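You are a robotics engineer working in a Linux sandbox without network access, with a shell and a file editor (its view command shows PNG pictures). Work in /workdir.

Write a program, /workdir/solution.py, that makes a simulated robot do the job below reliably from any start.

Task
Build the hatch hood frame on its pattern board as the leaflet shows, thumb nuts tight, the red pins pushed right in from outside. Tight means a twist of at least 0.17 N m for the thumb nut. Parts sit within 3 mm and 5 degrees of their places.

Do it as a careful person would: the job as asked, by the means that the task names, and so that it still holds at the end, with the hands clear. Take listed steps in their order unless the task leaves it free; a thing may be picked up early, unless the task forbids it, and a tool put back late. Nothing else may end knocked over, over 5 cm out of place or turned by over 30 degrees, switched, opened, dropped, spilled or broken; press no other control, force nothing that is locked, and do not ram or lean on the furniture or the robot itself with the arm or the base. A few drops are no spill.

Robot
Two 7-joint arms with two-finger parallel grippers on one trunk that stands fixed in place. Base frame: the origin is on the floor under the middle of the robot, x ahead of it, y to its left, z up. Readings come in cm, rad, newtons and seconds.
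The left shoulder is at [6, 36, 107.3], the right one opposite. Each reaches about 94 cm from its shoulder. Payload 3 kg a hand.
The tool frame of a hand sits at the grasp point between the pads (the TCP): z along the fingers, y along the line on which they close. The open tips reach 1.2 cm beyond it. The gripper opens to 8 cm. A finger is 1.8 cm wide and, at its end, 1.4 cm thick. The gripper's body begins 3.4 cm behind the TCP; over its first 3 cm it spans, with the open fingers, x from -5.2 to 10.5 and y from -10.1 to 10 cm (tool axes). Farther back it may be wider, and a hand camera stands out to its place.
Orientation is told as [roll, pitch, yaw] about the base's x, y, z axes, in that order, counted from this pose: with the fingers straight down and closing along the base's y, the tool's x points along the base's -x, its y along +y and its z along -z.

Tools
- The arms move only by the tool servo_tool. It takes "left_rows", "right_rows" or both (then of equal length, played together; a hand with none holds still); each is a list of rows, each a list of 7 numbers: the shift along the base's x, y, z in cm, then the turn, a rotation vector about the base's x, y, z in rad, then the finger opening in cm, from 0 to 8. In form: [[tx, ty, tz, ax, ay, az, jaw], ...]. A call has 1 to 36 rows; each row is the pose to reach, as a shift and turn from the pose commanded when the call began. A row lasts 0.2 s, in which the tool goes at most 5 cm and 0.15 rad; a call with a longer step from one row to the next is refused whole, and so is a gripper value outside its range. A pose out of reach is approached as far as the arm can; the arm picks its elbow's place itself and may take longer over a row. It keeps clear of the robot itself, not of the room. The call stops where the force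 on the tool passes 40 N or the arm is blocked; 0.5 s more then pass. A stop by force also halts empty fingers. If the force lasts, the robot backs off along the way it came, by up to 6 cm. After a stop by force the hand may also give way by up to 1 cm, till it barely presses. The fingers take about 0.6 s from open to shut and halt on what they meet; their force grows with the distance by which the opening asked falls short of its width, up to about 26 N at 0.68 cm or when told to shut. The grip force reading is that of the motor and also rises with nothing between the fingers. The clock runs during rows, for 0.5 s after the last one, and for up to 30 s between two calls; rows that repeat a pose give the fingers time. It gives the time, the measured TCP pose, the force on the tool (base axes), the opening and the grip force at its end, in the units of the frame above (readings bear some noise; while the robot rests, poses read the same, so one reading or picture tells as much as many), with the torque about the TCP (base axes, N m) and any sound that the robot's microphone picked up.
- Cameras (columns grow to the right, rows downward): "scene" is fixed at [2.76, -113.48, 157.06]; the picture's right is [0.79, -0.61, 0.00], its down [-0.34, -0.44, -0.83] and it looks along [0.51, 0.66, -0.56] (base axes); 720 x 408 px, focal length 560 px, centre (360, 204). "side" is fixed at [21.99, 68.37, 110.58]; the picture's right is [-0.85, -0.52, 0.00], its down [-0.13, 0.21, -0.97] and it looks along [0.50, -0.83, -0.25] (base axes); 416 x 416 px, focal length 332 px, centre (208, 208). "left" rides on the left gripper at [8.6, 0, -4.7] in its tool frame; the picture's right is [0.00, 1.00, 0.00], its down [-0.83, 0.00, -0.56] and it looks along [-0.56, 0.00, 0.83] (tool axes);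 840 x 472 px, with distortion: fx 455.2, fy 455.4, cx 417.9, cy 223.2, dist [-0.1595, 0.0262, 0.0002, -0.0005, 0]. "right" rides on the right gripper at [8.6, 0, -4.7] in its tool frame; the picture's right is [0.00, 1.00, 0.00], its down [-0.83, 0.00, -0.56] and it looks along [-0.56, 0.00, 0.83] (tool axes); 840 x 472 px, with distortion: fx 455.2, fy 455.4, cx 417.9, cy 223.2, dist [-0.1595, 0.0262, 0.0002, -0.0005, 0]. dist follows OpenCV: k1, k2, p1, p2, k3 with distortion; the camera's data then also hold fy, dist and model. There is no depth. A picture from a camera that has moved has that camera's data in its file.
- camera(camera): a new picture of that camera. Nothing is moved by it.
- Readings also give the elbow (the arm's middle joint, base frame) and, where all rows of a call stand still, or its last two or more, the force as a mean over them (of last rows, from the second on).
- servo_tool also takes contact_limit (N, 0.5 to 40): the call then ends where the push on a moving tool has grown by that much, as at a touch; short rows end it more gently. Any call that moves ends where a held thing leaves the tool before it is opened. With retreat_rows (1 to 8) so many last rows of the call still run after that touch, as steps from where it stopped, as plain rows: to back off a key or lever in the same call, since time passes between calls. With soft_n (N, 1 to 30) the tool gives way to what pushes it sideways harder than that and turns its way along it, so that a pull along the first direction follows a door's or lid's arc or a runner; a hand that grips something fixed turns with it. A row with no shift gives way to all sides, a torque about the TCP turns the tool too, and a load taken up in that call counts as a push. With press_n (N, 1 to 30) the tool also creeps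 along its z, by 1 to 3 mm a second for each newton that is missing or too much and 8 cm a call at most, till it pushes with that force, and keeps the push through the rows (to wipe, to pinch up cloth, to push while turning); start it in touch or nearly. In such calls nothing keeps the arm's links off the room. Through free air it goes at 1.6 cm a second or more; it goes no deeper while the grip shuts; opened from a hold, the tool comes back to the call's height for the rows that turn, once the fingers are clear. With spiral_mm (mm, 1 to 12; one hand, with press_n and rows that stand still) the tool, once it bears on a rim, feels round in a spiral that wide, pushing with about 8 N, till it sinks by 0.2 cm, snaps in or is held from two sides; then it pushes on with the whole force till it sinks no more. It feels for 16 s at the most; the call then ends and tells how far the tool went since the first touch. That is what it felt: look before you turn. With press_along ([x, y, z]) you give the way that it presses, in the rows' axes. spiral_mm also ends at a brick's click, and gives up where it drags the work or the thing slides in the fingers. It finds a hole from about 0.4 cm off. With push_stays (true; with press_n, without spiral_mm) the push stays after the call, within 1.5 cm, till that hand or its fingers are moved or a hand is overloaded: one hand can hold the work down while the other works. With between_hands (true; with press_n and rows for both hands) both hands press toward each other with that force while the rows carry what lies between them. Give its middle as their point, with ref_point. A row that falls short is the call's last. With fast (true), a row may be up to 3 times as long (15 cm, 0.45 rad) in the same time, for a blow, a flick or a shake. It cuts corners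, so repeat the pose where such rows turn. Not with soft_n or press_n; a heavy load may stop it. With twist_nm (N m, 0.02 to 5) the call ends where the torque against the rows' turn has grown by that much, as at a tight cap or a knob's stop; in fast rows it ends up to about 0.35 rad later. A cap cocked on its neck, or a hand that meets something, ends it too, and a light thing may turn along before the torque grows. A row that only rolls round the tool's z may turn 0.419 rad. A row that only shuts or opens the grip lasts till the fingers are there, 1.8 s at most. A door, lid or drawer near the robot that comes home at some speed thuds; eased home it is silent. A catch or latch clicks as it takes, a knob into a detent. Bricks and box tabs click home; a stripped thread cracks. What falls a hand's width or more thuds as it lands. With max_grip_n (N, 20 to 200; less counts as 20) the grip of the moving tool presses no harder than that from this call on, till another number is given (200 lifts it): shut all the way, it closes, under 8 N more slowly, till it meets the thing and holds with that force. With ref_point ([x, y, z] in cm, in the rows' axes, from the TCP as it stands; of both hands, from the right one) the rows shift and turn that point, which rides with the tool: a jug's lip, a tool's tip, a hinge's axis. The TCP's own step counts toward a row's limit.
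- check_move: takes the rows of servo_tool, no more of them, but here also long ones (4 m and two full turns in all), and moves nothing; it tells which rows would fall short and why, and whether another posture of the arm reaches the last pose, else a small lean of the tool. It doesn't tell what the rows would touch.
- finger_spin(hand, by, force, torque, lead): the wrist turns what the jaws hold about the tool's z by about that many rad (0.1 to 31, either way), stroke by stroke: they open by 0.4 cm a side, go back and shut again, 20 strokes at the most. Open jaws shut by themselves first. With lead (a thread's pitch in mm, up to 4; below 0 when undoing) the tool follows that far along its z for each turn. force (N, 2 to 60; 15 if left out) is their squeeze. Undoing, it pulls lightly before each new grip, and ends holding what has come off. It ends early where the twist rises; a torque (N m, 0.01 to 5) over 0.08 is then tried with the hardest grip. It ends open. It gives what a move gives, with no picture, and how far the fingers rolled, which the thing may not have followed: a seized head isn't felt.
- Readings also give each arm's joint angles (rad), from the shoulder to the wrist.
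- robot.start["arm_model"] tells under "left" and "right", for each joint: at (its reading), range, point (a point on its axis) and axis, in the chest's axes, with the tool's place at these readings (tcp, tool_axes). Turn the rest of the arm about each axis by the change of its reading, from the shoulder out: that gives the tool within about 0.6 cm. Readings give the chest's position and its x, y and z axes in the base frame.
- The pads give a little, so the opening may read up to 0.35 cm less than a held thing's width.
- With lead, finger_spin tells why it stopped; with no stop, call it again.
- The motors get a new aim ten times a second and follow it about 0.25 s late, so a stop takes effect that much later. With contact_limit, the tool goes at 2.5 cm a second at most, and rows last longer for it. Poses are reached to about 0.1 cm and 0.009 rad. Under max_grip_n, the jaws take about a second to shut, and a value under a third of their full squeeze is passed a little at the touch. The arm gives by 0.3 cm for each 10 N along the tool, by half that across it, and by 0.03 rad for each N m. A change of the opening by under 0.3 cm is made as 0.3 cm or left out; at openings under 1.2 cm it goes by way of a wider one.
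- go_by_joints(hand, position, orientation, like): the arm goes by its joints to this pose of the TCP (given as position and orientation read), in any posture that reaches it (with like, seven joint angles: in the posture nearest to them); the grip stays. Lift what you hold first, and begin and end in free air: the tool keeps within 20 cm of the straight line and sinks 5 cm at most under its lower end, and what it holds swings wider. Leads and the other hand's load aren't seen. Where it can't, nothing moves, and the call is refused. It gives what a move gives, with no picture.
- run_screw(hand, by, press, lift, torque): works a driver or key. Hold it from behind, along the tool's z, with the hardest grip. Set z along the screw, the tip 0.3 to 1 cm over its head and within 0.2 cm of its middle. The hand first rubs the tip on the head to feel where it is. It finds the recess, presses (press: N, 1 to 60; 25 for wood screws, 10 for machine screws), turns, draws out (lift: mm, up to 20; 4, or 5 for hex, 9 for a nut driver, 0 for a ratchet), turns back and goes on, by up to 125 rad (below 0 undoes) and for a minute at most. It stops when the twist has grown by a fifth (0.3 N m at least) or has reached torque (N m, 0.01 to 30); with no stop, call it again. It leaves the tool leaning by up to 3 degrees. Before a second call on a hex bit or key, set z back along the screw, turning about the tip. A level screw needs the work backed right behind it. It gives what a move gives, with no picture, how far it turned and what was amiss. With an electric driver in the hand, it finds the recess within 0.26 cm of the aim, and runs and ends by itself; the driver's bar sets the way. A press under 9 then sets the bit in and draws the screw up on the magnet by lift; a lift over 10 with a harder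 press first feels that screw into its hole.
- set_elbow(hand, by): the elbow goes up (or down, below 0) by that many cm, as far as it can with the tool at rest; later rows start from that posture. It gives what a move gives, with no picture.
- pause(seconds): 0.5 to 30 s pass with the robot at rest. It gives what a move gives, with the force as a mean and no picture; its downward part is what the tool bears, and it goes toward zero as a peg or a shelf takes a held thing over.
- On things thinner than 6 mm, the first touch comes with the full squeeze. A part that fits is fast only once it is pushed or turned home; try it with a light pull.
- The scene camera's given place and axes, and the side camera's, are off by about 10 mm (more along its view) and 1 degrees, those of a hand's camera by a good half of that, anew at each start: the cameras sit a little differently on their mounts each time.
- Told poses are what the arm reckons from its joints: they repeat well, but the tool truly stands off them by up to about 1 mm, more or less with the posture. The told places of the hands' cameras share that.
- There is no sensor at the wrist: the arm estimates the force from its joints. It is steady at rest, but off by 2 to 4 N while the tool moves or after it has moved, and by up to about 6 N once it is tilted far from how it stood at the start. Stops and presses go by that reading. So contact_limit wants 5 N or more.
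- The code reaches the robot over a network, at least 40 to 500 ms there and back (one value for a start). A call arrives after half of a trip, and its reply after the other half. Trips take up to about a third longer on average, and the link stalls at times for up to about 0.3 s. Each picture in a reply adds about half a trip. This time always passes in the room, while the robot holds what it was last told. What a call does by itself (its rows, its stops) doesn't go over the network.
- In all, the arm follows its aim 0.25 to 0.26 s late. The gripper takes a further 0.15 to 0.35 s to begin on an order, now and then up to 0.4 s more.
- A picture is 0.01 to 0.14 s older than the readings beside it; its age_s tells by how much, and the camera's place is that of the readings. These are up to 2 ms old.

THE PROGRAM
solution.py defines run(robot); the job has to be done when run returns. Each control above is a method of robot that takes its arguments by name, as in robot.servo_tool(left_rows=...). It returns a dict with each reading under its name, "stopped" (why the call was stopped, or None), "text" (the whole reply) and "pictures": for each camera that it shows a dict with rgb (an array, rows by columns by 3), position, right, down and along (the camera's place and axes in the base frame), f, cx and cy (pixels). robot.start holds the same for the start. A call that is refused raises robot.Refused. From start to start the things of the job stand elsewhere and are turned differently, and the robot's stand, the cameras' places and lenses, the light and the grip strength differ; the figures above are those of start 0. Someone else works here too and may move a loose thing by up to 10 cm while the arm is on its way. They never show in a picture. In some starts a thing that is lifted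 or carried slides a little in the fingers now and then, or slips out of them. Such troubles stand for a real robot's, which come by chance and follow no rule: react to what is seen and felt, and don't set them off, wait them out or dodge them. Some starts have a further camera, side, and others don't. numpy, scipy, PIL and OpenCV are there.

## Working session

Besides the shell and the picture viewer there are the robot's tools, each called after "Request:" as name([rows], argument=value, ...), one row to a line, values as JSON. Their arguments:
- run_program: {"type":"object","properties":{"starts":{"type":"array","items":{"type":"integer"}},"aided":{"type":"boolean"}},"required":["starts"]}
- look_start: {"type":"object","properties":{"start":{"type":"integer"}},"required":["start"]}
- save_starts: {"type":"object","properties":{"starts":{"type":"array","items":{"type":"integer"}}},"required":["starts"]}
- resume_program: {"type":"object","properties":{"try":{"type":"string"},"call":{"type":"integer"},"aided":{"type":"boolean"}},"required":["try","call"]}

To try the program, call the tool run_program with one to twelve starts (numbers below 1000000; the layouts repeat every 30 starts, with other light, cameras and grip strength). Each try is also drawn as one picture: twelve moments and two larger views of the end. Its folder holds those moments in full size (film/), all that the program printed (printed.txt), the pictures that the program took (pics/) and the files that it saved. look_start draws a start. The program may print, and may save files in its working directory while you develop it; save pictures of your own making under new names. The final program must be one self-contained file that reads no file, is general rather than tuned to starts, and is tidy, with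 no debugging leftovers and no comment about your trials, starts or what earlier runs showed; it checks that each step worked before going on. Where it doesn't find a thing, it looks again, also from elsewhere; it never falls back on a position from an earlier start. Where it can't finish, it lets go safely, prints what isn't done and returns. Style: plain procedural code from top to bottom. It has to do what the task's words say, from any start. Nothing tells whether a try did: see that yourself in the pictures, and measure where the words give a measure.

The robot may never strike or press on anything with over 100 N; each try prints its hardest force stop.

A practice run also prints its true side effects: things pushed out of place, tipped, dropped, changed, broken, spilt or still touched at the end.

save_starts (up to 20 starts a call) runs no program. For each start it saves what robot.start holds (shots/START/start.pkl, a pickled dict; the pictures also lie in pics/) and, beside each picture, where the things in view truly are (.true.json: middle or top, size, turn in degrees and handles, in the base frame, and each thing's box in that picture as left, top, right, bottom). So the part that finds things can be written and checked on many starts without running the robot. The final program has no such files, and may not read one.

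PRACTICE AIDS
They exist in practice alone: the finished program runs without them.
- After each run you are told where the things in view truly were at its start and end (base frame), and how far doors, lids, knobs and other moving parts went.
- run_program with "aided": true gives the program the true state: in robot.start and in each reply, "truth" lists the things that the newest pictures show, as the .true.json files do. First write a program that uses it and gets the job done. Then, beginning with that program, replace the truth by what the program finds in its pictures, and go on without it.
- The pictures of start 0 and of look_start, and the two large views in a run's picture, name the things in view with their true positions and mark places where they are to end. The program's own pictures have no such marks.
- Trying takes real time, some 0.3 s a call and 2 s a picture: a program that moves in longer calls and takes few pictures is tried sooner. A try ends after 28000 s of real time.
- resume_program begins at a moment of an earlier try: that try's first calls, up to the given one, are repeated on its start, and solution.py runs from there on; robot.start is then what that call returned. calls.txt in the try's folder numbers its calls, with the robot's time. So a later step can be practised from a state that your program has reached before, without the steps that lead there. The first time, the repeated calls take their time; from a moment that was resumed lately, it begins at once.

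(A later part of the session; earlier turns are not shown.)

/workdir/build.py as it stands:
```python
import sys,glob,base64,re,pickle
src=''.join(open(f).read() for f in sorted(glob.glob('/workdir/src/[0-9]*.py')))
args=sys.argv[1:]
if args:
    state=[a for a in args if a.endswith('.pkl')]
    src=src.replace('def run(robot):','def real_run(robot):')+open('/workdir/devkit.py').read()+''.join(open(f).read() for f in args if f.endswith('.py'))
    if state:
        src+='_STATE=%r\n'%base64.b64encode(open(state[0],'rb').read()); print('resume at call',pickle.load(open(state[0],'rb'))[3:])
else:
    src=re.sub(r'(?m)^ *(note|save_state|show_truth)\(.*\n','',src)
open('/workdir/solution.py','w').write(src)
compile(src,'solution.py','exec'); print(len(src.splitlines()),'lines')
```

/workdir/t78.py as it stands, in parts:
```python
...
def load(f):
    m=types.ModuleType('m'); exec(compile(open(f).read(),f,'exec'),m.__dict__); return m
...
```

```bash
cd /workdir && cat src/4_moves.py && tail -14 runs/038_start19/calls.txt | cut -c1-420
```

```text
# ---------------------------------------------------------------- moving

# The robot, its latest readings, and for each hand its pose, its opening, its load and its camera's true place.
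rig = {}


class Trouble(Exception):
    """A step did not work."""


def reading(hand, name):
    return np.array(rig["readings"][f"{hand}_{name}"], float)


def read_pose(hand):
    turn = Rotation.from_euler("xyz", reading(hand, "orientation")).as_rotvec()
    return rigid(reading(hand, "position"), turn) @ FINGERS_DOWN


def tool(hand):
    return rig["pose"][hand]


def command(name, **arguments):
    try:
        reply = getattr(rig["robot"], name)(**arguments)
    except rig["robot"].Refused as refusal:
        raise Trouble(f"the robot refused a move ({refusal})") from refusal
    rig["readings"].update(reply)
    return reply


def catch_up(hand):
    """Takes the measured pose for the commanded one if they differ, as they do when the hand gives way at a stop."""
    if distance(read_pose(hand), tool(hand)) > 0.25:
        rig["pose"][hand] = read_pose(hand)


def play(hand, poses, **options):
    """Runs the hand through the poses, a row for each. Returns whether it was stopped.

    Rows count from the pose last commanded, which is the measured one only after a stop.
    """
    for k in range(0, len(poses), 36):
        start, batch = tool(hand), poses[k:k + 36]
        rows = [[*(pose[:3, 3] - start[:3, 3]), *turn_between(start, pose), rig["opening"][hand]] for pose in batch]
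        reply = command("servo_tool", **{f"{hand}_rows": np.round(rows, 4).tolist()}, **options)
        if reply["stopped"] or "out of reach" in reply["text"]:
            rig["pose"][hand] = read_pose(hand)
            return True
        rig["pose"][hand] = batch[-1]
    return False


def move(hand, *targets, step=3.0, turn=0.12, **options):
    """Straight moves from target to target."""
    poses = [tool(hand)]
    for target in targets:
        if not np.allclose(poses[-1], target):
            poses += between(hand, poses[-1], target, step, turn)
    return play(hand, poses[1:] + poses[-1:], **options)


def set_fingers(hand, opening, **options):
    rig["opening"][hand] = opening
    play(hand, [tool(hand)] * 3, **options)
    return float(reading(hand, "finger_gap"))


# ---------------------------------------------------------------- keeping clear

things = []  # what stands on the bench: kind, pose, and whether it has been built in
bench = {}  # the height of the top, and the board


def robot_solids(hand, pose, opening):
    return [(pose @ at, half, is_round) for at, half, is_round in finger_solids(opening)] + arm_solids(hand, pose)


def clouds(left_out=None):
    """Points on all things but one."""
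    return np.vstack([transform(thing["pose"], CLOUDS[thing["kind"]]) for thing in things if thing is not left_out])


def round_arm(hand, pose, opening, loaded):
    """Points well round an arm, also where it will lower its load."""
    arms = [robot_solids(hand, shifted(pose, -down * Z), opening) for down in ((0, 4) if loaded else (0,))]
    return np.vstack([surface_points(shape(solids=grown(arm, 4.0)), 2.5) for arm in arms])


def obstacles(hand, left_out=None):
    other = OTHER[hand]
    return np.vstack([clouds(left_out), round_arm(other, tool(other), rig["opening"][other], rig["held"][other])])


def room(hand, pose, opening, points, load=()):
    """The room that is left round the arm, beyond a margin that grows from the fingers to the elbow."""
    solids = robot_solids(hand, pose, opening)
    groups = [(solids[:6], 0.05), (solids[6:-4], 0.35), (solids[-4:], 1.3)]
    if load:
        groups.append(([(pose @ at, half, is_round) for at, half, is_round in load], 0.0))
    return min(min(gap(group, points), lowest(group) - bench["top"]) - margin for group, margin in groups)


def within_reach(hand, pose):
    """The pose, drawn toward the shoulder as far as the arm needs."""
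    inward = unit((SHOULDERS[hand] - pose[:3, 3]) * (1, 1, 0))
    return shifted(pose, inward * 1.2 * max(0.0, posture(hand, pose)[2] - LONGEST_SPAN + 0.5))


def route(hand, start, goal, opening, points, load=(), fussy=True, low=False):
    """The corners of a free way from start to goal, or None.

    If fussy, it is the best one for length and room. If low, it keeps near the bench, so that a dropped
    load won't roll far.
    """
    ends = [(pose, room(hand, pose, opening, points, load)) for pose in (start, goal)]
    known = {}

    def tightness(pose):
        key = pose.round(3).tobytes()
        if key not in known:
            left = room(hand, pose, opening, points, load) if reachable(hand, pose, -0.6) else -np.inf
            needed = min(0.3, *(min(there, 0.2) - 0.2 + 0.03 * distance(pose, end) for end, there in ends))
            height, safe_height = pose[2, 3] - bench["top"], min(8.0, *(0.5 * distance(pose, end) for end, _ in ends))
            cost = max(0.0, 1.2 - left) ** 2 + 0.02 * (2 * height if low else max(0.0, safe_height - height))
            known[key] = np.inf if left < needed else cost + 0.05 * crampedness(hand, pose)
        return known[key]

    def cost_of(way, limit):
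        cost = 0.04 * sum(map(distance, way, way[1:]))
        for a, b in zip(way, way[1:]):
            for pose in between(hand, a, b, 1.5, 0.12) if cost < limit and not np.allclose(a, b) else ():
                cost += tightness(pose) if cost < limit else 0
        return cost

    def at_height(pose, height):
        return within_reach(hand, shifted(pose, (height - pose[2, 3]) * Z))

    def exits(pose):
        sideways = [shifted(pose, 7 * side) for side in (-X, X, -Y, Y)]
        sideways.sort(key=lambda out: cost_of([pose, out, at_height(out, out[2, 3] + 12)], np.inf))
        return [pose, *sideways[:2]]

    ways, (bottom, top) = [[start, goal]], sorted((start[2, 3], goal[2, 3]))
    for first, last, lift in itertools.product(exits(start), exits(goal), (0, 1.5, 3, 5, 7.5, 11, 15, 19, 24)):
        if top + lift < bench["top"] + 42:
            ways.append([start, first, at_height(first, top + lift), at_height(last, top + lift), last, goal])
    line = between(hand, start, goal, 1.5, 0.12)
    for share, lift in itertools.product((0.2, 0.35, 0.5, 0.65, 0.8), (0, 1.3, 2.5) if low else ()):
        foot = at_height(line[int(share * len(line))], bottom + lift)
        ways += [[start, at_height(start, bottom + lift), foot, *steep, goal] for steep in ([], [at_height(foot, top)])]
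    least, best = np.inf, None
    for way in sorted(ways, key=lambda way: sum(map(distance, way, way[1:]))):
        cost = cost_of(way, least)
        if cost < least:
            least, best = cost - 0.2 if fussy else 0, way[1:]
    return best


def follow_route(hand, goal):
    """If no way leads on from where it is, the hand first goes back along the way that it came."""
    catch_up(hand)
    held = rig["held"][hand]
    load, points = solids_of(held["kind"], held["in_hand"]) if held else (), obstacles(hand, held)
    opening = float(reading(hand, "finger_gap")) if held else rig["opening"][hand]
    back = []
    for start in (tool(hand), *rig["trail"][hand][::-1]):
        retraced = between(hand, back[-1], start, 1.5, 0.12) if back else ()
        if any(room(hand, pose, opening, points, load) < -0.2 for pose in retraced):
            break
        back.append(start)
        corners = route(hand, start, goal, opening, points, load, low=bool(held) and held["kind"] == "nut")
        if corners is not None:
            rig["trail"][hand] = (start, *corners)
            if move(hand, *back, *corners, step=2.0 if held else 3.5) or distance(read_pose(hand), goal) > 1:
                raise Trouble(f"the {hand} hand was stopped on its way")
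            return
    raise Trouble(f"there is no free way for the {hand} hand")


def travel(hand, goal):
    """Takes the hand, with what it holds, to the goal by a free way.

    The clearances are reckoned with the elbow up and the upper arm not spun round, so both are put right
    if they have drifted.
    """
    follow_route(hand, goal)
    if abs(reading(hand, "joint angles")[0]) > 1.7:
        follow_route(hand, hand_pose((48, 1.4 * SHOULDERS[hand][1], bench["top"] + 38)))
        command("go_by_joints", hand=hand, like=[0, 0, 0, 2, 0, 1.1, 0],
                **{name: reading(hand, name).tolist() for name in ("position", "orientation")})
        rig["pose"][hand] = read_pose(hand)
        follow_route(hand, goal)
    if norm(reading(hand, "elbow") - posture(hand, goal)[0]) > 7:
        command("set_elbow", hand=hand, by=30)


def parking_pose(hand):
    return hand_pose((60, 1.6 * SHOULDERS[hand][1], bench["top"] + 25))


def park(hand):
    if distance(tool(hand), parking_pose(hand)) > 1:
        travel(hand, parking_pose(hand))
197 446.2 s servo_tool
198 448.4 s servo_tool
199 450.0 s servo_tool
200 451.4 s servo_tool
201 455.3 s servo_tool
202 462.1 s servo_tool
203 463.7 s pause
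204 465.3 s servo_tool
205 466.9 s servo_tool
206 468.4 s servo_tool
207 472.3 s servo_tool
208 474.7 s servo_tool
209 477.3 s servo_tool
210 478.5 s servo_tool
```

```bash
cd /workdir && cat src/9_job.py && cat exp/chaos2.py
```

```text
# ---------------------------------------------------------------- the job

PLACES = [(1, 1), (1, -1), (-1, 1), (-1, -1)]
STEPS = ([("pad", 0, -1), ("pad", 0, 1)] + [(kind, *place) for kind in ("mount", "nut") for place in PLACES]
         + [("bow", 1, 0), ("bow", -1, 0)] + [("pin", *place) for place in PLACES]
         + [("batten", 0, sy) for sy in (1, 0, -1)])


def built(kind, near):
    """The built part of this kind that is nearest to a place on the board."""
    return min((thing for thing in things if thing["kind"] == kind and thing["built"]),
               key=lambda thing: norm(thing["pose"][:3, 3] - transform(bench["board"], near)))


def fork_of(pose):
    return transform(pose, (FORK_OFFSET, 0, PLATE_THICKNESS))


def mount_pose(sx, sy, leeway):
    """A mount's pose that shares the misfit between the stud and the pad's peg.

    As far as the leeway allows, its fork is a bow's width from the one opposite.
    """
    stud = (sx * STUD_X, sy * STUD_Y, PAD_THICKNESS)
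    on_stud = bench["board"] @ flat(*stud, (sx < 0) * pi)
    pegs = transform(inv(on_stud) @ built("pad", stud)["pose"], [(s * 8.3, 0, PAD_THICKNESS) for s in SIGNS])
    peg = min(pegs - 2.5 * X, key=norm)
    forks = [fork_of(inv(on_stud) @ thing["pose"]) for thing in things if thing["kind"] == "mount" and thing["built"]]
    fork = np.clip(sum(y - 2 * STUD_Y * np.sign(y) for x, y, _ in forks if x > 0 and abs(y) > STUD_Y), -leeway, leeway)
    share = 2.5 / FORK_OFFSET
    aside = (peg[1] - share * fork) / (2 - share)
    return on_stud @ flat(peg[0] / 2, aside, 0, (fork - aside) / FORK_OFFSET)


def goals_for(kind, sx, sy):
    """The poses in which a part may fill its place, by the parts that it sits on, and the way out from there."""
    board, stud = bench["board"], (sx * STUD_X, sy * STUD_Y, PAD_THICKNESS)
    if kind == "pad":
        return [{"pose": board @ flat(0, sy * STUD_Y, 0, yaw), "way": 3.5 * Z, "aside": (0, -4.5 * sy, 1.5)}
                for yaw in (0, pi)]
    if kind == "mount":
        return [{"pose": mount_pose(sx, sy, 0.06), "way": 2.3 * Z}]
    if kind == "nut":
        return [{"pose": board @ rigid(stud) @ rigid(1.3 * Z), "way": 1.0 * Z}]
    if kind == "bow":
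        left, right = (fork_of(built("mount", (sx * STUD_X, s * STUD_Y, 0))["pose"]) for s in SIGNS)
        return [{"pose": frame((left + right) / 2, Z, s * (left - right)), "way": 3.3 * Z} for s in SIGNS]
    if kind == "pin":
        side = sx * sy
        pose = built("mount", stud)["pose"] @ flat(FORK_OFFSET, side * FORK_HALF_WIDTH, PIN_HEIGHT, -side * pi / 2)
        return [{"pose": pose @ rigid(turn=roll * X), "way": -2.9 * pose[:3, 0]} for roll in np.arange(-7, 8) / 10]
    pegs = []
    for s in SIGNS:
        bow = built("bow", (s * 11, 0, 0))["pose"]
        x, y, _ = transform(bow, (0, sy * PEG_SPACING * np.sign(bow[:3, 1] @ board[:3, 1]), BOW_HEIGHT + 1))
        pegs.append(np.array([x, y, board[2, 3] + PAD_THICKNESS + PLATE_THICKNESS + BOW_HEIGHT + 1]))
    return [{"pose": frame(np.mean(pegs, 0), Z, s * cross(Z, pegs[0] - pegs[1])), "way": 2 * Z} for s in SIGNS]


def best_move(moves):
    """The cheapest move for which there is a way, or None."""
    cheapest = sorted(moves, key=lambda option: option[0])[:25]
    return next((option[1:] for option in cheapest if has_way(*option[1:])), None)


def choose(parts, goals):
    """The next move: straight to a goal, else to a resting place, else to right a fallen part.

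    Grips that keep the part under the hand's own camera come first.
    """
    for uses, relay in itertools.product((["fit"], ["fit", "watched"]), (False, True)):
        moves = [option for part in parts for option in plan(part, goals, uses, resting_places(part) if relay else ())]
        if choice := best_move(moves):
            return choice
    fallen = [part for part in parts if tilt_of(part["pose"]) > 0.01]
    return (best_move([option for part in fallen for option in plan_righting(part, righting_grips(part["kind"]))])
            or best_move([option for part in fallen if part["kind"] == "bow" for option in plan_propping(part)]))


def next_move(loose, handled, goals):
    """A part that has been handled is kept to, as it may lie in the way.

    With no move left, failed ones are tried again, or room is made, or a part is got out of its corner.
    """
    if choice := choose([part for part in loose if part is handled], goals) or choose(loose, goals):
        return choice
    if len(failures) > 2:
        del failures[:-2]
        return next_move(loose, handled, goals)
    cornered = [part for part in loose if part is handled or is_cornered(part)]
    crowded = [*(cornered or loose), {"kind": loose[0]["kind"], "pose": goals[0]["pose"]}]
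    choice = best_move([option for part in crowded for option in plan_clearing(part)])
    for planner in (plan_plucking, plan_pushing) if len(failures) < 2 else (plan_pushing, plan_plucking):
        choice = choice or best_move([option for part in cornered for option in planner(part)])
    return choice


def check_built(part, viewer, pose):
    """Measures a part that has been let go, and counts it as built if it sits at the pose."""
    kind, about, views = part["kind"], pose[:3, 3], [look(viewer)]
    if kind == "bow":
        park(OTHER[viewer])
        spots = transform(pose, [(0, s * 9, z) for s in SIGNS for z in (3, 16)])
        views += filter(None, [observe(viewer, spots, (25, 31, 37), views, 0.3, part)])
    if kind in ("nut", "pin"):
        part["pose"] = pose
    spread = np.array([0.1, 0.1, 0.05, 0.03 if kind == "pin" else 0.005, 0.005, 0.02])
    seen = measure(part, [anchor(view, about) for view in views], np.eye(4), spread, spread * (4, 4, 10, 6, 6, 3))
    note("built", kind, seen, *misfit(part, pose))
    show_truth(kind)
    if not seen or not sits_at(part, pose):
        raise Trouble(f"the {kind} does not sit right")
    if kind in ("pad", "mount"):
        offset = inv(pose) @ part["pose"]
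        part["pose"] = pose @ flat(*offset[:2, 3], 0, yaw_of(offset))
    elif kind != "bow":
        part["pose"] = pose
    part["built"] = True


def true_up(sx, sy):
    """Sets a mount right by its fork before it is clamped, unless the fork stands well enough for the bow.

    The second of a pair has to match the first.
    """
    mount, tolerance = built("mount", (sx * STUD_X, sy * STUD_Y, 0)), 0.13 if sy > 0 else 0.055
    pose = mount_pose(sx, sy, 0.0 if sy > 0 else 0.2)
    pairs = [(hand, k) for hand in HANDS for k, grip in enumerate(GRIPS["mount"]) if grip["use"] in ("fit", "watched")]
    costs = usable_grips("mount", {"pose": pose, "way": 0.5 * Z}, pairs, clouds(mount))
    if not costs:
        raise Trouble("there is no room to take hold of the fork")
    hand, k = min(costs, key=costs.get)
    grip, correction = GRIPS["mount"][k], np.zeros(3)
    park(OTHER[hand])
    rig["opening"][hand] = grip["opening"]
    travel(hand, backed_off(pose @ grip["pose"]))
    for attempt in range(6):
        view = anchor(look(hand), pose[:3, 3], mount)
        if not measure(mount, [view], rigid(FORK_OFFSET * X), [0.05, 0.08, 0, 0, 0, 0.02], [0.1, 0.3, 0, 0, 0, 0.06]):
            raise Trouble("the mount was not seen")
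        error = (fork_of(pose) - fork_of(mount["pose"])) @ pose[:3, 1]
        note("fork", sx, sy, hand, error, p6(inv(pose) @ mount["pose"]))
        if abs(error) < tolerance:
            return
        correction += 0.7 * error * pose[:3, 1] if attempt else view["drift"]
        if feel_toward(hand, shifted(pose @ grip["pose"], correction), 12, 1.0) < 0.3:
            set_fingers(hand, 0.0, max_grip_n=200)
        let_go(hand, grip)
    raise Trouble("the fork does not stay where it is set")


def finish(part, viewer, goal):
    """Tightens a part that has been put in if it is a nut, and checks it."""
    pose = goal["pose"]
    if part["kind"] == "nut":
        pose = part["pose"] = shifted(pose, -0.8 * Z)
        viewer = tighten(part)
    check_built(part, viewer, pose)


def carry_out(part, hand, grip, goal):
    """Takes a part to its goal, or to a stop on the way there."""
    part["hints"] = [part["pose"], goal["pose"]]
    park(OTHER[hand])
    take(part, hand, grip)
    if "final" in goal:
        fit_in(part, hand, grip, goal)
        finish(part, OTHER[hand] if part["kind"] == "bow" else hand, goal)
    else:
        put_down(part, hand, grip, goal["pose"])
        if grip["use"] in ("right", "pluck", "push") or not sees_resting(part, hand, grip):
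            failures.append((hand, part["taken_from"] @ grip["pose"]))
            find_again(part)


def recover(part, goal, may_stay):
    """After a mishap, frees the hands and finds the part. If it is at its final place, it is finished there."""
    for hand in HANDS:
        empty(hand)
    viewer = find_again(part)
    (shift, turn), way = misfit(part, goal["pose"]), unit(goal["way"])
    if "final" in goal and norm(cross(shift, way)) < 0.45 and norm(turn) < 0.2 and -2.2 < shift @ way < 1.2:
        if part["kind"] == "nut" or may_stay and abs(shift @ way) < 0.35:
            finish(part, viewer, goal)
        elif part["kind"] == "pin":
            part.update(pose=shifted(goal["pose"], -(shift @ way) * way), way=goal["way"])


def tolerate(action, *arguments):
    """Does something without which the rest can still go on."""
    try:
        action(*arguments)
    except Trouble as trouble:
        print(f"Going on, although {trouble}.")
        note("TROUBLE tolerated", trouble)


def build(kind, sx, sy):
    """Fills one place of the frame."""
    loose = [thing for thing in things if thing["kind"] == kind and not thing["built"]]
    goals, part, mishaps = [{**goal, "final": True} for goal in goals_for(kind, sx, sy)], None, 0
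    failures.clear()
    for _ in range(20):
        try:
            if mishaps:
                recover(part, target, mishaps == 1)
                mishaps = 0
            elif choice := next_move(loose, part, goals):
                part, hand, grip, target = choice
                poses = [place["pose"] @ grip["pose"] for place in (part, target)]
                if kind == "nut" and "final" in target:
                    tolerate(true_up, sx, sy)
                note("=====plan", kind, sx, sy, hand, grip["use"], p6(grip["pose"]), "from", p6(part["pose"]), "to", p6(target["pose"]), "final" in target)
                carry_out(part, hand, grip, target)
            else:
                break
        except Trouble as trouble:
            print(f"Trying again, as {trouble}.")
            note("TROUBLE", trouble)
            show_truth(kind)
            save_state("t%d" % rig["readings"]["time_s"])
            if not mishaps:
                failures.append((hand, min(poses, key=lambda pose: distance(pose, tool(hand)))))
            mishaps += 1
        if part["built"]:
            return
        if mishaps > 3:
            break
    raise Trouble(f"no way was found to fit a {kind}")


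def withdraw():
    """Sets down what is held and takes the hands clear."""
    for action, hand in itertools.product((empty, park), HANDS):
        tolerate(action, hand)


def run(robot):
    rig.update(robot=robot, readings=dict(robot.start), view={}, opening=dict.fromkeys(HANDS, 8.0),
               held=dict.fromkeys(HANDS), trail=dict.fromkeys(HANDS, ()), bias=dict.fromkeys(HANDS, np.zeros(3)),
               camera_error=dict.fromkeys(HANDS, np.eye(4)), camera_offsets={hand: [] for hand in HANDS})
    rig["pose"] = {hand: read_pose(hand) for hand in HANDS}
    things.clear()
    done = 0
    try:
        survey()
        save_state("s0")
        for step in STEPS:
            build(*step)
            done += 1
            save_state("s%d" % done)
        print("The frame is built.")
    except Exception as error:
        note("CRASH", __import__("traceback").format_exc())
        save_state("crash")
        left = [kind for kind, _, _ in STEPS[done:]]
        listed = ", ".join(f"{left.count(kind)} x {kind}" for kind in dict.fromkeys(left))
        print(f"Stopped, as {error}. Not fitted: {listed}")
    if things:
        withdraw()
# practice only: drops held parts at a random moment of their carry, and sometimes forces the last-resort moves
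_play=play; _follow=follow_route; _CH={'armed':False,'due':0,'rng':None,'force':None}
def follow_route(hand,goal):
    held=rig['held'][hand]
    _CH['armed']=bool(held) and _CH['due']>0 and held['grip']['use'] not in('right','pluck') and distance(tool(hand),goal)>6 and held['kind']==_CH['kind']
    try: _follow(hand,goal)
    finally: _CH['armed']=False
def play(hand,poses,**options):
    if not _CH['armed']: return _play(hand,poses,**options)
    _CH['armed']=False; held=rig['held'][hand]; w=float(reading(hand,'finger_gap'))
    ok=[i for i,p in enumerate(poses) if i>2 and p[0,3]>57+0.4*max(0,p[2,3]-82)]
    if not ok: return _play(hand,poses,**options)
    _CH['due']-=1; k=int(_CH['rng'].choice(ok))
    if k>30: _play(hand,poses[:k-30]); poses=poses[k-30:]; k=30
    start=tool(hand)
    rows=[[*(p[:3,3]-start[:3,3]),*turn_between(start,p),0.0 if i<k-3 else min(8,w+0.5)] for i,p in enumerate(poses[:k+1])]
    command('servo_tool',**{hand+'_rows':np.round(rows,4).tolist()}); rig['pose'][hand]=read_pose(hand)
    command('pause',seconds=1); set_fingers(hand,0.0); note('CHAOS drop',held['kind'],k,reading(hand,'position'))
    u=_CH['rng'].random(); _CH['force']=plan_pushing if u<0.25 else plan_plucking if u<0.4 else None
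    return True
_next_move=next_move
def next_move(loose,handled,goals):
    f,_CH['force']=_CH['force'],None
    if rig['readings']['time_s']>4300 or _time.process_time()>2200: raise RuntimeError('out of practice time')
    return (f and handled and best_move(f(handled))) or _next_move(loose,handled,goals)
_build=build
def build(kind,sx,sy):
    if _CH['rng'] is None:
        _CH['rng']=np.random.default_rng(int(abs(bench['board'][0,3])*1e6)%100000); _CH['group']=_CH['rng'].integers(2)
        note('CHAOS group',_CH['group'])
    plan_={'nut':0.8,'mount':0.3,'batten':0.25} if _CH['group'] else {'pin':1.2,'mount':0.3,'batten':0.35}
    if kind=='nut' and not _CH['group']: return
    _CH['due']=int(plan_.get(kind,0)+_CH['rng'].random()); _CH['kind']=kind
    _build(kind,sx,sy)
def dev_run(robot):
    real_run(robot)
```

```bash
cd /workdir && ls runs/038_start19 runs/038_start19/film | head -60; cat runs/038_start19/printed.txt | tail -20 | cut -c1-400; cat exp/full.py; grep -n "def command" -A25 solution.py | tail -40
```

```text
runs/038_start19:
calls.txt
crash.pkl
film
film.png
fits.pkl
log.pkl
notes.txt
pics
printed.txt
s0.pkl
s1.pkl
s2.pkl
s3.pkl
s4.pkl
solution.py
t180.pkl
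t465.pkl
t472.pkl
t474.pkl
t477.pkl

runs/038_start19/film:
00_0s.png
01_26s.png
02_47s.png
03_68s.png
04_95s.png
05_154s.png
06_198s.png
07_239s.png
08_283s.png
09_349s.png
10_412s.png
11_479s.png
Trying again, as the pad can't be fitted as it is held.
Trying again, as the right hand was stopped on its way.
Trying again, as the right hand was stopped on its way.
Trying again, as the right hand was stopped on its way.
Trying again, as the right hand was stopped on its way.
Stopped, as no way was found to fit a mount. Not fitted: 2 x mount, 4 x nut, 2 x bow, 4 x pin, 3 x batten
Going on, although the right hand was stopped on its way.
def dev_run(robot):
    real_run(robot)
719:def command(name, **arguments):
720-    try:
721-        reply = getattr(rig["robot"], name)(**arguments)
722-    except rig["robot"].Refused as refusal:
723-        raise Trouble(f"the robot refused a move ({refusal})") from refusal
724-    rig["readings"].update(reply)
725-    return reply
726-
727-
728-def catch_up(hand):
729-    """Takes the measured pose for the commanded one if they differ, as they do when the hand gives way at a stop."""
730-    if distance(read_pose(hand), tool(hand)) > 0.25:
731-        rig["pose"][hand] = read_pose(hand)
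732-
733-
734-def play(hand, poses, **options):
735-    """Runs the hand through the poses, a row for each. Returns whether it was stopped.
736-
737-    Rows count from the pose last commanded, which is the measured one only after a stop.
738-    """
739-    for k in range(0, len(poses), 36):
740-        start, batch = tool(hand), poses[k:k + 36]
741-        rows = [[*(pose[:3, 3] - start[:3, 3]), *turn_between(start, pose), rig["opening"][hand]] for pose in batch]
742-        reply = command("servo_tool", **{f"{hand}_rows": np.round(rows, 4).tolist()}, **options)
743-        if reply["stopped"] or "out of reach" in reply["text"]:
744-            rig["pose"][hand] = read_pose(hand)
```

```bash
cd /workdir && cat src/8_handling.py
```

```text
# ---------------------------------------------------------------- taking and fitting parts

def measure(part, views, axes, spread, wide_spread):
    """Refines the pose of a part, if the views show it there. A pose farther off has to fit clearly better."""
    kind, blockers = part["kind"], solids_near(part["pose"], part)
    near, far = (fit_pose(SHAPES[kind], views, part["pose"], s, blockers, axes) for s in (spread, wide_spread))
    pose, quality, count = far if far[1] > near[1] + (0.06 if far[2] > 0.5 * near[2] else 0.3) and far[2] > 30 else near
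    note("measure", kind, quality, count, p6(inv(part["pose"]) @ pose), "near %.2f far %.2f" % (near[1], far[1]), "colour %.2f" % colour_share(kind, views, pose, blockers))
    if quality < LEAST_QUALITY[kind] or count < 20:
        return False
    part["pose"] = pose
    return True


def sees_resting(part, hand, grip):
    """Measures a loose part from the hand that is about to take it, or has just let it go."""
    kind, pose = part["kind"], part["pose"]
    spread = resting_spread(kind) if tilt_of(pose) < 0.01 else np.array([0.2, 0.2, 0.1, *[0.1 / RADII[kind]] * 3])
    axes = level_axes(pose, (pose @ grip["pose"])[:3, 3])
    seen = measure(part, [look(hand)], axes, spread, spread * (4, 4, 1, 1, 1, 4))
    part["pose"] = rested(kind, part["pose"])
    return seen


def misfit(part, pose):
    """The shift and turn that take a part to the pose, leaving out a round part's turn about its own axis."""
    shift, free = pose[:3, 3] - part["pose"][:3, 3], {"nut": 2, "pin": 0}.get(part["kind"])
    return shift, turn_between(part["pose"], pose) if free is None else cross(part["pose"][:3, free], pose[:3, free])


def sits_at(part, pose, slack=1.0):
    shift, turn = misfit(part, pose)
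    return np.abs(shift).max() < 0.25 * slack and norm(turn) < 0.07 * slack


def holding(hand, grip):
    width = float(reading(hand, "finger_gap"))
    return width > 0.3 if grip["use"] in ("drag", "pluck") else -0.45 < width - grip["width"] < 0.3


def let_go(hand, grip):
    """Opens the fingers and draws them back."""
    part, rig["held"][hand] = rig["held"][hand], None
    if part:
        part["pose"] = tool(hand) @ part["in_hand"]
    set_fingers(hand, grip["opening"])
    move(hand, backed_off(tool(hand)), step=1.5)


def feel_toward(hand, target, force, step=0.5):
    """Moves until the hand meets something that pushes back, and eases off. Returns how far it stayed short."""
    start, length, reached = tool(hand), max(distance(tool(hand), target), 0.01), 0.0
    while True:
        stopped = move(hand, target, step=step, contact_limit=force)
        before, reached = reached, (read_pose(hand) - start)[:3, 3] @ unit((target - start)[:3, 3])
        there = between_poses(start, target, reached / length)
        rig["pose"][hand] = there if stopped else target
        note("feel", bool(stopped), length - reached, reading(hand, "wrist_force"))
        if not stopped or reached < before + 0.1:
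            break
    if not stopped and length - reached > 0.2:
        move(hand, there)
    return length - reached


def take(part, hand, grip):
    """Grips a part where it is seen to be, and lifts it unless it is to slide."""
    kind, expected = part["kind"], part["pose"] @ grip["pose"]
    rig["opening"][hand] = grip["opening"]
    travel(hand, backed_off(expected))
    if not sees_resting(part, hand, grip):
        raise Trouble(f"the {kind} is not where it was")
    target = part["pose"] @ grip["pose"]
    moved = distance(target, expected) > 0.5
    if moved and strain(hand, target, grip["opening"], obstacles(hand), part["way"]) == np.inf:
        raise Trouble(f"the {kind} has moved")
    move(hand, backed_off(target, 3.5))
    if feel_toward(hand, target, 12, 1.0) > 0.3:
        move(hand, backed_off(target))
        raise Trouble(f"something is in the way to the {kind}")
    set_fingers(hand, 0.0, max_grip_n=200)
    note("shut", reading(hand, "finger_gap"), reading(hand, "grasp_force"), reading(hand, "wrist_force"))
    if not holding(hand, grip):
        let_go(hand, grip)
        raise Trouble(f"the fingers missed the {kind}")
    way, rig["held"][hand] = part["way"], part
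    part.update(in_hand=inv(grip["pose"]), grip=grip, taken_from=part["pose"], way=LIFTS.get(kind, 2.3) * Z)
    if grip["use"] not in SLIDING and (move(hand, shifted(target, way), step=1.0) or not holding(hand, grip)):
        raise Trouble(f"the {kind} did not come up")


def put_down(part, hand, grip, pose):
    """Slides or carries the held part to a resting place. Setting it down may undo a turn in the fingers."""
    kind, target = part["kind"], pose @ inv(part["in_hand"])
    if grip["use"] in SLIDING:
        feel_toward(hand, target, 15)
    else:
        if not reachable(hand, target) or room(hand, target, grip["opening"], clouds(part)) < -0.1:
            target = pose @ grip["pose"]
        sag = max(0.0, lowest(solids_of(kind, pose)) - lowest(solids_of(kind, target @ part["in_hand"])))
        travel(hand, shifted(target, part["way"] + sag * Z))
        tips = lowest(robot_solids(hand, target, grip["opening"])[:6]) - lowest(solids_of(kind, pose))
        feel_toward(hand, shifted(target, -np.clip(tips - 0.1, 0, 0.2) * Z), 8)
    let_go(hand, grip)


def empty(hand):
    """Puts back what a hand still holds after a mishap, or failing that lowers it till it touches and lets go."""
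    part = rig["held"][hand]
    if part and holding(hand, part["grip"]) and part["grip"]["use"] not in SLIDING:
        try:
            park(OTHER[hand])
            put_down(part, hand, part["grip"], part["taken_from"])
        except Trouble as trouble:
            print(f"The {part['kind']} can't be put back: {trouble}.")
    if rig["held"][hand]:
        if reading(hand, "finger_gap") > 0.3:
            height = lowest(solids_of(part["kind"], tool(hand) @ part["in_hand"])) - bench["top"]
            feel_toward(hand, shifted(tool(hand), -height * Z), 8, 1.0)
        let_go(hand, part["grip"])


def sees_held(part, hand, grip, afresh):
    """Finds where the held part is against the assembly, by the hand's own camera, the other hand's, or both."""
    kind, viewer = part["kind"], OTHER[hand] if grip["use"] == "watched" else hand
    catch_up(hand)
    part["pose"], views = tool(hand) @ part["in_hand"], []
    for _ in range(2 if afresh and viewer != hand else 0):
        spots = transform(part["pose"], MATING_SPOTS[kind])
        views += filter(None, [observe(viewer, spots, (16, 22, 28, 34, 40), views, -0.3, part)])
    views = views or [look(viewer)]
    if kind == "mount" and viewer != hand:
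        views.append(look(hand))
    views = [anchor(view, part["pose"][:3, 3]) for view in views]
    size = 0.2 if afresh else 0.07
    spread = [size] * 3 + ([size / 12] * 3 if kind == "bow" else [0.02, 0.04, 0.02])
    wide_spread = [0.5, size, 0.5, spread[3], 0.12, spread[5]]
    seen = holding(hand, grip) and measure(part, views, inv(part["in_hand"]), spread, wide_spread)
    part["in_hand"] = inv(tool(hand)) @ part["pose"]
    return seen


def measure_held(part, hand, grip, afresh):
    if not sees_held(part, hand, grip, afresh) and not sees_held(part, hand, grip, True):
        raise Trouble(f"the {part['kind']} has slipped")


def align(part, hand, grip, target, way):
    """Corrects and looks until the held part is at the target.

    Each correction ends along the way in, which takes up the arm's play.
    """
    extent = {"pad": STUD_X, "batten": 11, "bow": STUD_Y}.get(part["kind"], 3)
    for attempt in range(6):
        shift, turn = misfit(part, target)
        note("align", shift, turn)
        across = norm(cross(shift, unit(way))) + extent * abs(turn @ unit(way))
        if across < 0.05 + 0.01 * attempt and norm(turn) < 0.02 and norm(shift) < 0.15:
            return
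        gain = 1.0 if attempt < 2 or norm(shift) > 0.2 else 0.6
        aim = shifted(turned(tool(hand), gain * turn, part["pose"][:3, 3]), gain * shift)
        home = shifted(aim, -way)
        if not reachable(hand, home, -0.4) or room(hand, home, grip["width"], clouds(part)) < -0.35:
            raise Trouble(f"the {part['kind']} can't be fitted as it is held")
        crowded = room(hand, home, grip["width"], obstacles(hand, part)) < -1.5
        if crowded:
            park(OTHER[hand])
        move(hand, shifted(aim, 0.4 * unit(way)), aim, step=0.6)
        measure_held(part, hand, grip, crowded)


def lean_in(hand, bow, out):
    """Starts a bow in its forks with one foot first, and sweeps that foot outward till it leans on its fork.

    From there the other foot finds its fork even if the two stand a little too near together.
    """
    start, feet = tool(hand), bow["pose"][:3, 3]
    for tilt, aside, down in ((0.035, -0.25, 0.0), (0.0, 0.45, 0.92), (0.0, 0.05, 1.35)):
        pose = shifted(turned(start, tilt * cross(Z, out), feet), aside * out - down * Z)
        if move(hand, pose, step=0.08, contact_limit=10):
            break


def push_home(part, hand, goal, attempt):
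    """Pushes the held part in, and feels round for the hole in later attempts. Returns how far it stayed short."""
    kind, inward = part["kind"], -unit(goal["way"])
    start, (shift, turn) = tool(hand), misfit(part, goal["pose"])
    bottom = shifted(turned(start, turn / 2, part["pose"][:3, 3]), shift + 0.15 * inward)
    if kind == "bow" and attempt:
        lean_in(hand, part, (-1) ** attempt * goal["pose"][:3, 1])
    left = feel_toward(hand, bottom, 10, 0.4) - 0.15
    if 0.3 < left < (1.4 if kind == "bow" else 9 * attempt):
        play(hand, [tool(hand)] * 3, press_n=10, spiral_mm=3, press_along=inward.tolist())
        rig["pose"][hand] = read_pose(hand)
        left = (shift - (tool(hand) - start)[:3, 3]) @ inward
        note("spiral", left)
    if kind == "pin" and left < 1.5:
        left = feel_toward(hand, shifted(tool(hand), (left + 1.0) * inward), 30, 0.2) - 1.0
    note("pushed", left)
    return left


def fit_in(part, hand, grip, goal):
    """Takes the held part to its goal, puts it in and lets go."""
    kind, way = part["kind"], goal["way"]
    hover = shifted(goal["pose"], way)
    if "aside" in goal:
        travel(hand, within_reach(hand, shifted(hover, goal["aside"]) @ inv(part["in_hand"])))
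        measure_held(part, hand, grip, True)
    travel(hand, within_reach(hand, shifted(hover, 1.5 * Z) @ inv(part["in_hand"])))
    measure_held(part, hand, grip, True)
    for attempt in range(5):
        align(part, hand, grip, hover, way)
        start = tool(hand)
        left = push_home(part, hand, goal, attempt)
        if not holding(hand, grip):
            raise Trouble(f"the {kind} has slipped")
        slack = 2 if kind in ("nut", "pin") else 1.2
        if left < 0.3 and (not sees_held(part, hand, grip, False) or sits_at(part, goal["pose"], slack)):
            note("seated", *misfit(part, goal["pose"]))
            let_go(hand, grip)
            return
        note("not seated", left, *misfit(part, goal["pose"]))
        move(hand, shifted(tool(hand), (start - tool(hand))[:3, 3] @ unit(way) * unit(way)), step=0.6)
        measure_held(part, hand, grip, True)
    raise Trouble(f"the {kind} did not go in")


# ---------------------------------------------------------------- thumb nuts

TIGHT, NUT_OPENING = 0.17, 3.1


def strokes(nut):
    """The hand that can make the longest clockwise sweep round the nut with the least lean, and its poses."""
    points = clouds(nut)
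    options = []
    for hand, pitch in itertools.product(HANDS, (0, 0.25, -0.25, 0.35, -0.35, 0.45, -0.45)):
        sweep = []
        for yaw in np.arange(2 * pi, -2 * pi, -0.13):
            pose = rigid(nut["pose"][:3, 3]) @ make_grip((0, 0, 2.35), 0, "fit", yaw, pitch, tips=False)["pose"]
            _, wrist, span, _, _ = posture(hand, pose)
            if reachable(hand, pose, 0.3) and abs(wrist[2, 1]) < 0.45 and room(hand, pose, NUT_OPENING, points) > 0.05:
                sweep = sweep[-23 if pitch else -36:] + [pose]
                options.append((len(sweep) * (1 if pitch else 2) - 8 * abs(pitch) - 0.05 * span, hand, sweep))
            else:
                sweep = []
    _, hand, sweep = max(options, key=lambda option: option[0], default=(0, None, []))
    if len(sweep) < 6:
        raise Trouble("there is no room to turn the nut")
    return hand, sweep


def swing(hand, poses):
    """Turns the hand round a nut through the poses, and faster where it only has to roll."""
    upright = poses[0][2, 2] < -0.999
    if play(hand, poses[::3] + poses[-1:] * 2, fast=True) if upright else play(hand, poses):
        set_fingers(hand, NUT_OPENING)
        move(hand, backed_off(tool(hand)))
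        raise Trouble("the hand was stopped while it turned the nut")


def stroke(hand, poses, probing):
    """Grips the nut, turns it and lets go. Returns the gaps and twists read near the end, or all along if probing."""
    gaps, twists = [set_fingers(hand, 0.0, max_grip_n=30)], []
    for phase in np.split(np.array(poses), np.arange(2 if probing else len(poses) - 4, len(poses), 2)):
        swing(hand, list(phase))
        gaps.append(float(reading(hand, "finger_gap")))
        twists.append(float(reading(hand, "ft_torque")[2]))
    note("stroke", gaps, twists, reading(hand, "wrist_force"), reading(hand, "grasp_force"))
    set_fingers(hand, NUT_OPENING)
    return gaps, twists


def tighten(nut):
    """Turns a nut till the grip slips over its lobes, which takes about twice the twist asked for. Returns the hand.

    The twist is checked against what the arm felt while the nut ran free.
    """
    hand, sweep = strokes(nut)
    note("strokes", hand, len(sweep), *yaw_and_lean(hand, sweep[0]), *yaw_and_lean(hand, sweep[-1]))
    middle, slips, free, hardest = len(sweep) // 2, 0, [0.0], -np.inf
    park(OTHER[hand])
    rig["opening"][hand] = NUT_OPENING
    travel(hand, backed_off(sweep[middle]))
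    drift = anchor(look(hand), nut["pose"][:3, 3])["drift"]
    sweep = [shifted(pose, drift) for pose in sweep]
    if feel_toward(hand, sweep[middle], 12, 1.0) > 0.3:
        move(hand, backed_off(sweep[middle]))
        raise Trouble("the fingers did not get round the nut")
    poses, probing = sweep[:middle + 1], False
    for _ in range(int(60 / (0.13 * len(sweep))) + 10):
        swing(hand, poses[::-1])
        poses = sweep[:12] if probing else sweep
        gaps, twists = stroke(hand, poses, probing)
        slips += any(later > earlier + 0.05 for earlier, later in itertools.combinations(gaps, 2))
        probing = slips > 0 or np.ptp(gaps) > 0.08
        if slips:
            hardest = max(hardest, *twists)
        elif not probing:
            free += twists
        if slips >= 2 and hardest - np.median(free) >= TIGHT:
            move(hand, backed_off(tool(hand)))
            return hand
    move(hand, backed_off(tool(hand)))
    raise Trouble("the nut did not come tight")
```

```bash
cd /workdir && export OMP_NUM_THREADS=1 && python - <<'E'
import pickle
L=pickle.load(open('runs/038_start19/log.pkl','rb'))
print(type(L),len(L))
for x in L[-9:]:
    print(str(x)[:900]); print('--')
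E
grep -n "log.pkl" -B25 build.py | head -80
```

```text
<class 'list'> 211
('servo_tool', {'right_rows': [[0.0, 0.0, 1.8625, 0.0, 0.0, 0.0, 0.0], [0.3259, 1.1902, 1.8625, -0.0704, -0.0326, 0.0838, 0.0], [0.6518, 2.3804, 1.8625, -0.141, -0.0647, 0.1677, 0.0], [0.9776, 3.5706, 1.8625, -0.2116, -0.0961, 0.2517, 0.0], [1.3035, 4.7608, 1.8625, -0.2823, -0.1269, 0.3359, 0.0], [1.6294, 5.951, 1.8625, -0.3531, -0.1571, 0.4202, 0.0], [1.9553, 7.1413, 1.8625, -0.4239, -0.1867, 0.5048, 0.0], [2.2812, 8.3315, 1.8625, -0.4947, -0.2156, 0.5896, 0.0], [2.6071, 9.5217, 1.8625, -0.5655, -0.2439, 0.6746, 0.0], [2.9329, 10.7119, 1.8625, -0.6362, -0.2716, 0.7599, 0.0], [3.2588, 11.9021, 1.8625, -0.7068, -0.2986, 0.8455, 0.0], [3.5847, 13.0923, 1.8625, -0.7773, -0.325, 0.9314, 0.0], [3.9106, 14.2825, 1.8625, -0.8476, -0.3508, 1.0177, 0.0], [4.2365, 15.4727, 1.8625, -0.9177, -0.3758, 1.1043, 0.0], [4.5624, 16.6629, 1.8625, -0.9875, -0.4002, 1.1913, 0.0], [4.8882, 17.8531, 1.8625, -1
--
('pause', {'seconds': 1}, {'stopped': None, 'text': 'time_s: 463.7\nleft_position: [60.02, 57.6, 98.97]\nleft_orientation: [-0.005, 0.003, 0.0]\nleft_wrist_force: [-0.6, 0.3, -0.8]\nleft_mean force: [-0.6, 0.25, -0.59]\nleft_ft_torque: [-0.11, 0.06, 0.12]\nleft_finger_gap: 3.14\nleft_grasp_force: 0.1\nleft_joint angles: [-0.389, 0.19, 0.007, 2.04, 0.002, 0.915, -0.384]\nleft_elbow: [19.11, 41.29, 136.82]\nright_position: [64.16, -24.25, 93.61]\nright_orientation: [-0.361, -0.59, 0.787]\nright_wrist_force: [1.6, -2.4, -2.2]\nright_mean force: [1.6, -2.31, -2.21]\nright_ft_torque: [0.32, -0.15, 0.2]\nright_finger_gap: 2.41\nright_grasp_force: 0.1\nright_joint angles: [0.4, 0.318, -0.031, 2.098, 2.047, -0.119, -2.389]\nright_elbow: [22.41, -29.42, 134.81]\nchest position: [0.01, -0.01, 107.32]\nchest axes: [[1.0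, 0.0, 0.0], [0.0, 1.0, 0.0], [0.0, 0.0, 1.0]]', 'time_s': 463.7, 'left_position
--
('servo_tool', {'right_rows': [[0.0, 0.0, 0.0, 0.0, 0.0, 0.0, 0.0], [0.0, 0.0, 0.0, 0.0, 0.0, 0.0, 0.0], [0.0, 0.0, 0.0, 0.0, 0.0, 0.0, 0.0]]}, {'stopped': None, 'text': "time_s: 465.3\nleft_position: [60.02, 57.6, 98.98]\nleft_orientation: [-0.005, 0.003, 0.0]\nleft_wrist_force: [-0.4, 0.4, -0.7]\nleft_mean force: [-0.62, 0.23, -0.6]\nleft_ft_torque: [-0.12, 0.08, 0.11]\nleft_finger_gap: 3.14\nleft_grasp_force: 0.2\nleft_joint angles: [-0.389, 0.19, 0.007, 2.04, 0.002, 0.915, -0.384]\nleft_elbow: [19.11, 41.29, 136.82]\nright_position: [64.16, -24.25, 93.61]\nright_orientation: [-0.361, -0.59, 0.787]\nright_wrist_force: [1.5, -2.4, -2.2]\nright_mean force: [1.61, -2.3, -2.22]\nright_ft_torque: [0.32, -0.14, 0.18]\nright_finger_gap: 0.0\nright_grasp_force: 26.4\nright_joint angles: [0.4, 0.318, -0.031, 2.098, 2.047, -0.119, -2.389]\nright_elbow: [22.41, -29.42, 134.81]\nright joints allo
--
('servo_tool', {'right_rows': [[0.0, 0.0, 0.0, 0.0, 0.0, 0.0, 3.08], [0.0, 0.0, 0.0, 0.0, 0.0, 0.0, 3.08], [0.0, 0.0, 0.0, 0.0, 0.0, 0.0, 3.08]]}, {'stopped': None, 'text': "time_s: 466.9\nleft_position: [60.02, 57.6, 98.98]\nleft_orientation: [-0.005, 0.003, 0.0]\nleft_wrist_force: [-0.6, 0.2, -0.6]\nleft_mean force: [-0.59, 0.25, -0.63]\nleft_ft_torque: [-0.09, 0.05, 0.11]\nleft_finger_gap: 3.14\nleft_grasp_force: 0.0\nleft_joint angles: [-0.389, 0.19, 0.007, 2.04, 0.002, 0.915, -0.384]\nleft_elbow: [19.11, 41.29, 136.82]\nright_position: [64.16, -24.25, 93.61]\nright_orientation: [-0.361, -0.59, 0.787]\nright_wrist_force: [1.6, -2.4, -2.2]\nright_mean force: [1.61, -2.32, -2.22]\nright_ft_torque: [0.33, -0.14, 0.19]\nright_finger_gap: 3.1\nright_grasp_force: 0.0\nright_joint angles: [0.4, 0.318, -0.031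, 2.098, 2.047, -0.119, -2.389]\nright_elbow: [22.41, -29.42, 134.81]\nright joints 
--
('servo_tool', {'right_rows': [[-0.926, -0.1767, 1.1667, -0.0, -0.0, 0.0, 3.08], [-1.852, -0.3534, 2.3335, 0.0, -0.0, 0.0, 3.08], [-2.778, -0.5302, 3.5002, 0.0, -0.0, 0.0, 3.08], [-2.778, -0.5302, 3.5002, 0.0, -0.0, 0.0, 3.08]]}, {'stopped': None, 'text': "time_s: 468.4\nleft_position: [60.02, 57.6, 98.97]\nleft_orientation: [-0.005, 0.003, 0.0]\nleft_wrist_force: [0.6, 1.0, -1.2]\nleft_ft_torque: [-0.17, 0.21, 0.15]\nleft_finger_gap: 3.14\nleft_grasp_force: 0.0\nleft_joint angles: [-0.389, 0.19, 0.007, 2.04, 0.002, 0.915, -0.384]\nleft_elbow: [19.11, 41.29, 136.82]\nright_position: [61.39, -24.75, 97.11]\nright_orientation: [-0.361, -0.59, 0.787]\nright_wrist_force: [1.5, -1.8, -1.7]\nright_ft_torque: [0.4, 0.02, 0.17]\nright_finger_gap: 3.1\nright_grasp_force: 0.0\nright_joint angles: [-0.054, 0.199, 0.464, 2.21, 1.911, -0.215, -2.293]\nright_elbow: [19.69, -33.0, 136.8]\nright joints 
--
('servo_tool', {'right_rows': [[0.2394, 0.0052, 0.0, -0.0048, 0.0846, -0.0224, 3.08], [0.4787, 0.0104, 0.0, -0.0113, 0.1687, -0.046, 3.08], [0.7181, 0.0156, 0.0, -0.0196, 0.2523, -0.0709, 3.08], [0.9575, 0.0208, 0.0, -0.0297, 0.3353, -0.097, 3.08], [1.1968, 0.026, 0.0, -0.0417, 0.4177, -0.1242, 3.08], [1.4362, 0.0313, 0.0, -0.0557, 0.4995, -0.1524, 3.08], [1.6756, 0.0365, 0.0, -0.0716, 0.5805, -0.1815, 3.08], [1.915, 0.0417, 0.0, -0.0896, 0.6609, -0.2115, 3.08], [2.1543, 0.0469, 0.0, -0.1096, 0.7404, -0.2423, 3.08], [2.3937, 0.0521, 0.0, -0.1318, 0.8191, -0.2737, 3.08], [2.6331, 0.0573, 0.0, -0.1562, 0.897, -0.3058, 3.08], [2.6331, 0.0573, -2.7909, -0.1562, 0.897, -0.3058, 3.08], [2.6331, 0.0573, -2.7909, -0.1562, 0.897, -0.3058, 3.08]]}, {'stopped': None, 'text': "time_s: 472.3\nleft_position: [60.02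, 57.6, 98.98]\nleft_orientation: [-0.005, 0.003, 0.0]\nleft_wrist_force: [0.8, -0.3, -0
--
('servo_tool', {'right_rows': [[0.2531, -0.0104, 0.0, -0.011, 0.0839, -0.0256, 3.08], [0.5063, -0.0207, 0.0, -0.024, 0.1672, -0.052, 3.08], [0.7594, -0.0311, 0.0, -0.039, 0.2499, -0.0791, 3.08], [1.0125, -0.0414, 0.0, -0.0562, 0.332, -0.107, 3.08], [1.2657, -0.0518, 0.0, -0.0754, 0.4135, -0.1354, 3.08], [1.5188, -0.0622, 0.0, -0.0968, 0.4942, -0.1643, 3.08], [1.7719, -0.0725, 0.0, -0.1203, 0.5742, -0.1937, 3.08], [2.0251, -0.0829, 0.0, -0.146, 0.6534, -0.2233, 3.08], [2.0251, -0.0829, -2.7306, -0.146, 0.6534, -0.2233, 3.08], [2.0251, -0.0829, -2.7306, -0.146, 0.6534, -0.2233, 3.08]]}, {'stopped': None, 'text': "time_s: 474.7\nleft_position: [60.02, 57.61, 98.97]\nleft_orientation: [-0.005, 0.003, 0.0]\nleft_wrist_force: [0.9, -0.3, -0.2]\nleft_ft_torque: [-0.15, 0.26, 0.15]\nleft_finger_gap: 3.14\nleft_grasp_force: 0.2\nleft_joint angles: [-0.389, 0.19, 0.007, 2.04, 0.002, 0.915, -0.384]
--
('servo_tool', {'right_rows': [[0.2531, -0.0054, 0.0, -0.011, 0.0839, -0.0256, 3.08], [0.5063, -0.0107, 0.0, -0.024, 0.1672, -0.052, 3.08], [0.7594, -0.0161, 0.0, -0.039, 0.2499, -0.0791, 3.08], [1.0125, -0.0214, 0.0, -0.0562, 0.332, -0.107, 3.08], [1.2657, -0.0268, 0.0, -0.0754, 0.4135, -0.1354, 3.08], [1.5188, -0.0322, 0.0, -0.0968, 0.4942, -0.1643, 3.08], [1.7719, -0.0375, 0.0, -0.1203, 0.5742, -0.1937, 3.08], [2.0251, -0.0429, 0.0, -0.146, 0.6534, -0.2233, 3.08], [2.0251, -0.0429, -2.6306, -0.146, 0.6534, -0.2233, 3.08], [2.0251, -0.0429, -2.6306, -0.146, 0.6534, -0.2233, 3.08]]}, {'stopped': None, 'text': "time_s: 477.3\nleft_position: [60.02, 57.6, 98.98]\nleft_orientation: [-0.005, 0.003, 0.0]\nleft_wrist_force: [0.7, -0.3, -0.4]\nleft_ft_torque: [-0.16, 0.24, 0.15]\nleft_finger_gap: 3.14\nleft_grasp_force: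 0.1\nleft_joint angles: [-0.389, 0.19, 0.007, 2.04, 0.002, 0.915, -0.384]\
--
('servo_tool', {'right_rows': [[-0.194, -3.279, 0.2182, 0.0166, 0.0465, -0.0541, 3.08], [-0.388, -6.558, 0.4363, 0.0308, 0.0925, -0.1091, 3.08], [-0.582, -9.837, 0.6545, 0.0428, 0.138, -0.1652, 3.08], [-0.776, -13.116, 0.8727, 0.0524, 0.183, -0.2222, 3.08], [-0.97, -16.395, 1.0909, 0.0597, 0.2272, -0.28, 3.08], [-1.164, -19.674, 1.309, 0.0647, 0.2707, -0.3387, 3.08], [-1.358, -22.953, 1.5272, 0.0673, 0.3133, -0.3981, 3.08], [-1.552, -26.232, 1.7454, 0.0675, 0.3551, -0.4583, 3.08], [-1.746, -29.511, 1.9635, 0.0653, 0.3958, -0.5191, 3.08], [-1.94, -32.79, 2.1817, 0.0607, 0.4355, -0.5805, 3.08], [-1.94, -32.79, 2.1817, 0.0607, 0.4355, -0.5805, 3.08]]}, {'stopped': None, 'text': "time_s: 478.5\nleft_position: [60.01, 57.63, 98.97]\nleft_orientation: [-0.005, 0.003, 0.0]\nleft_wrist_force: [0.7, 0.3, -0.4]\nleft_ft_torque: [-0.2, 0.27, 0.16]\nleft_finger_gap: 3.14\nleft_grasp_force: 0.2\nleft
--
```

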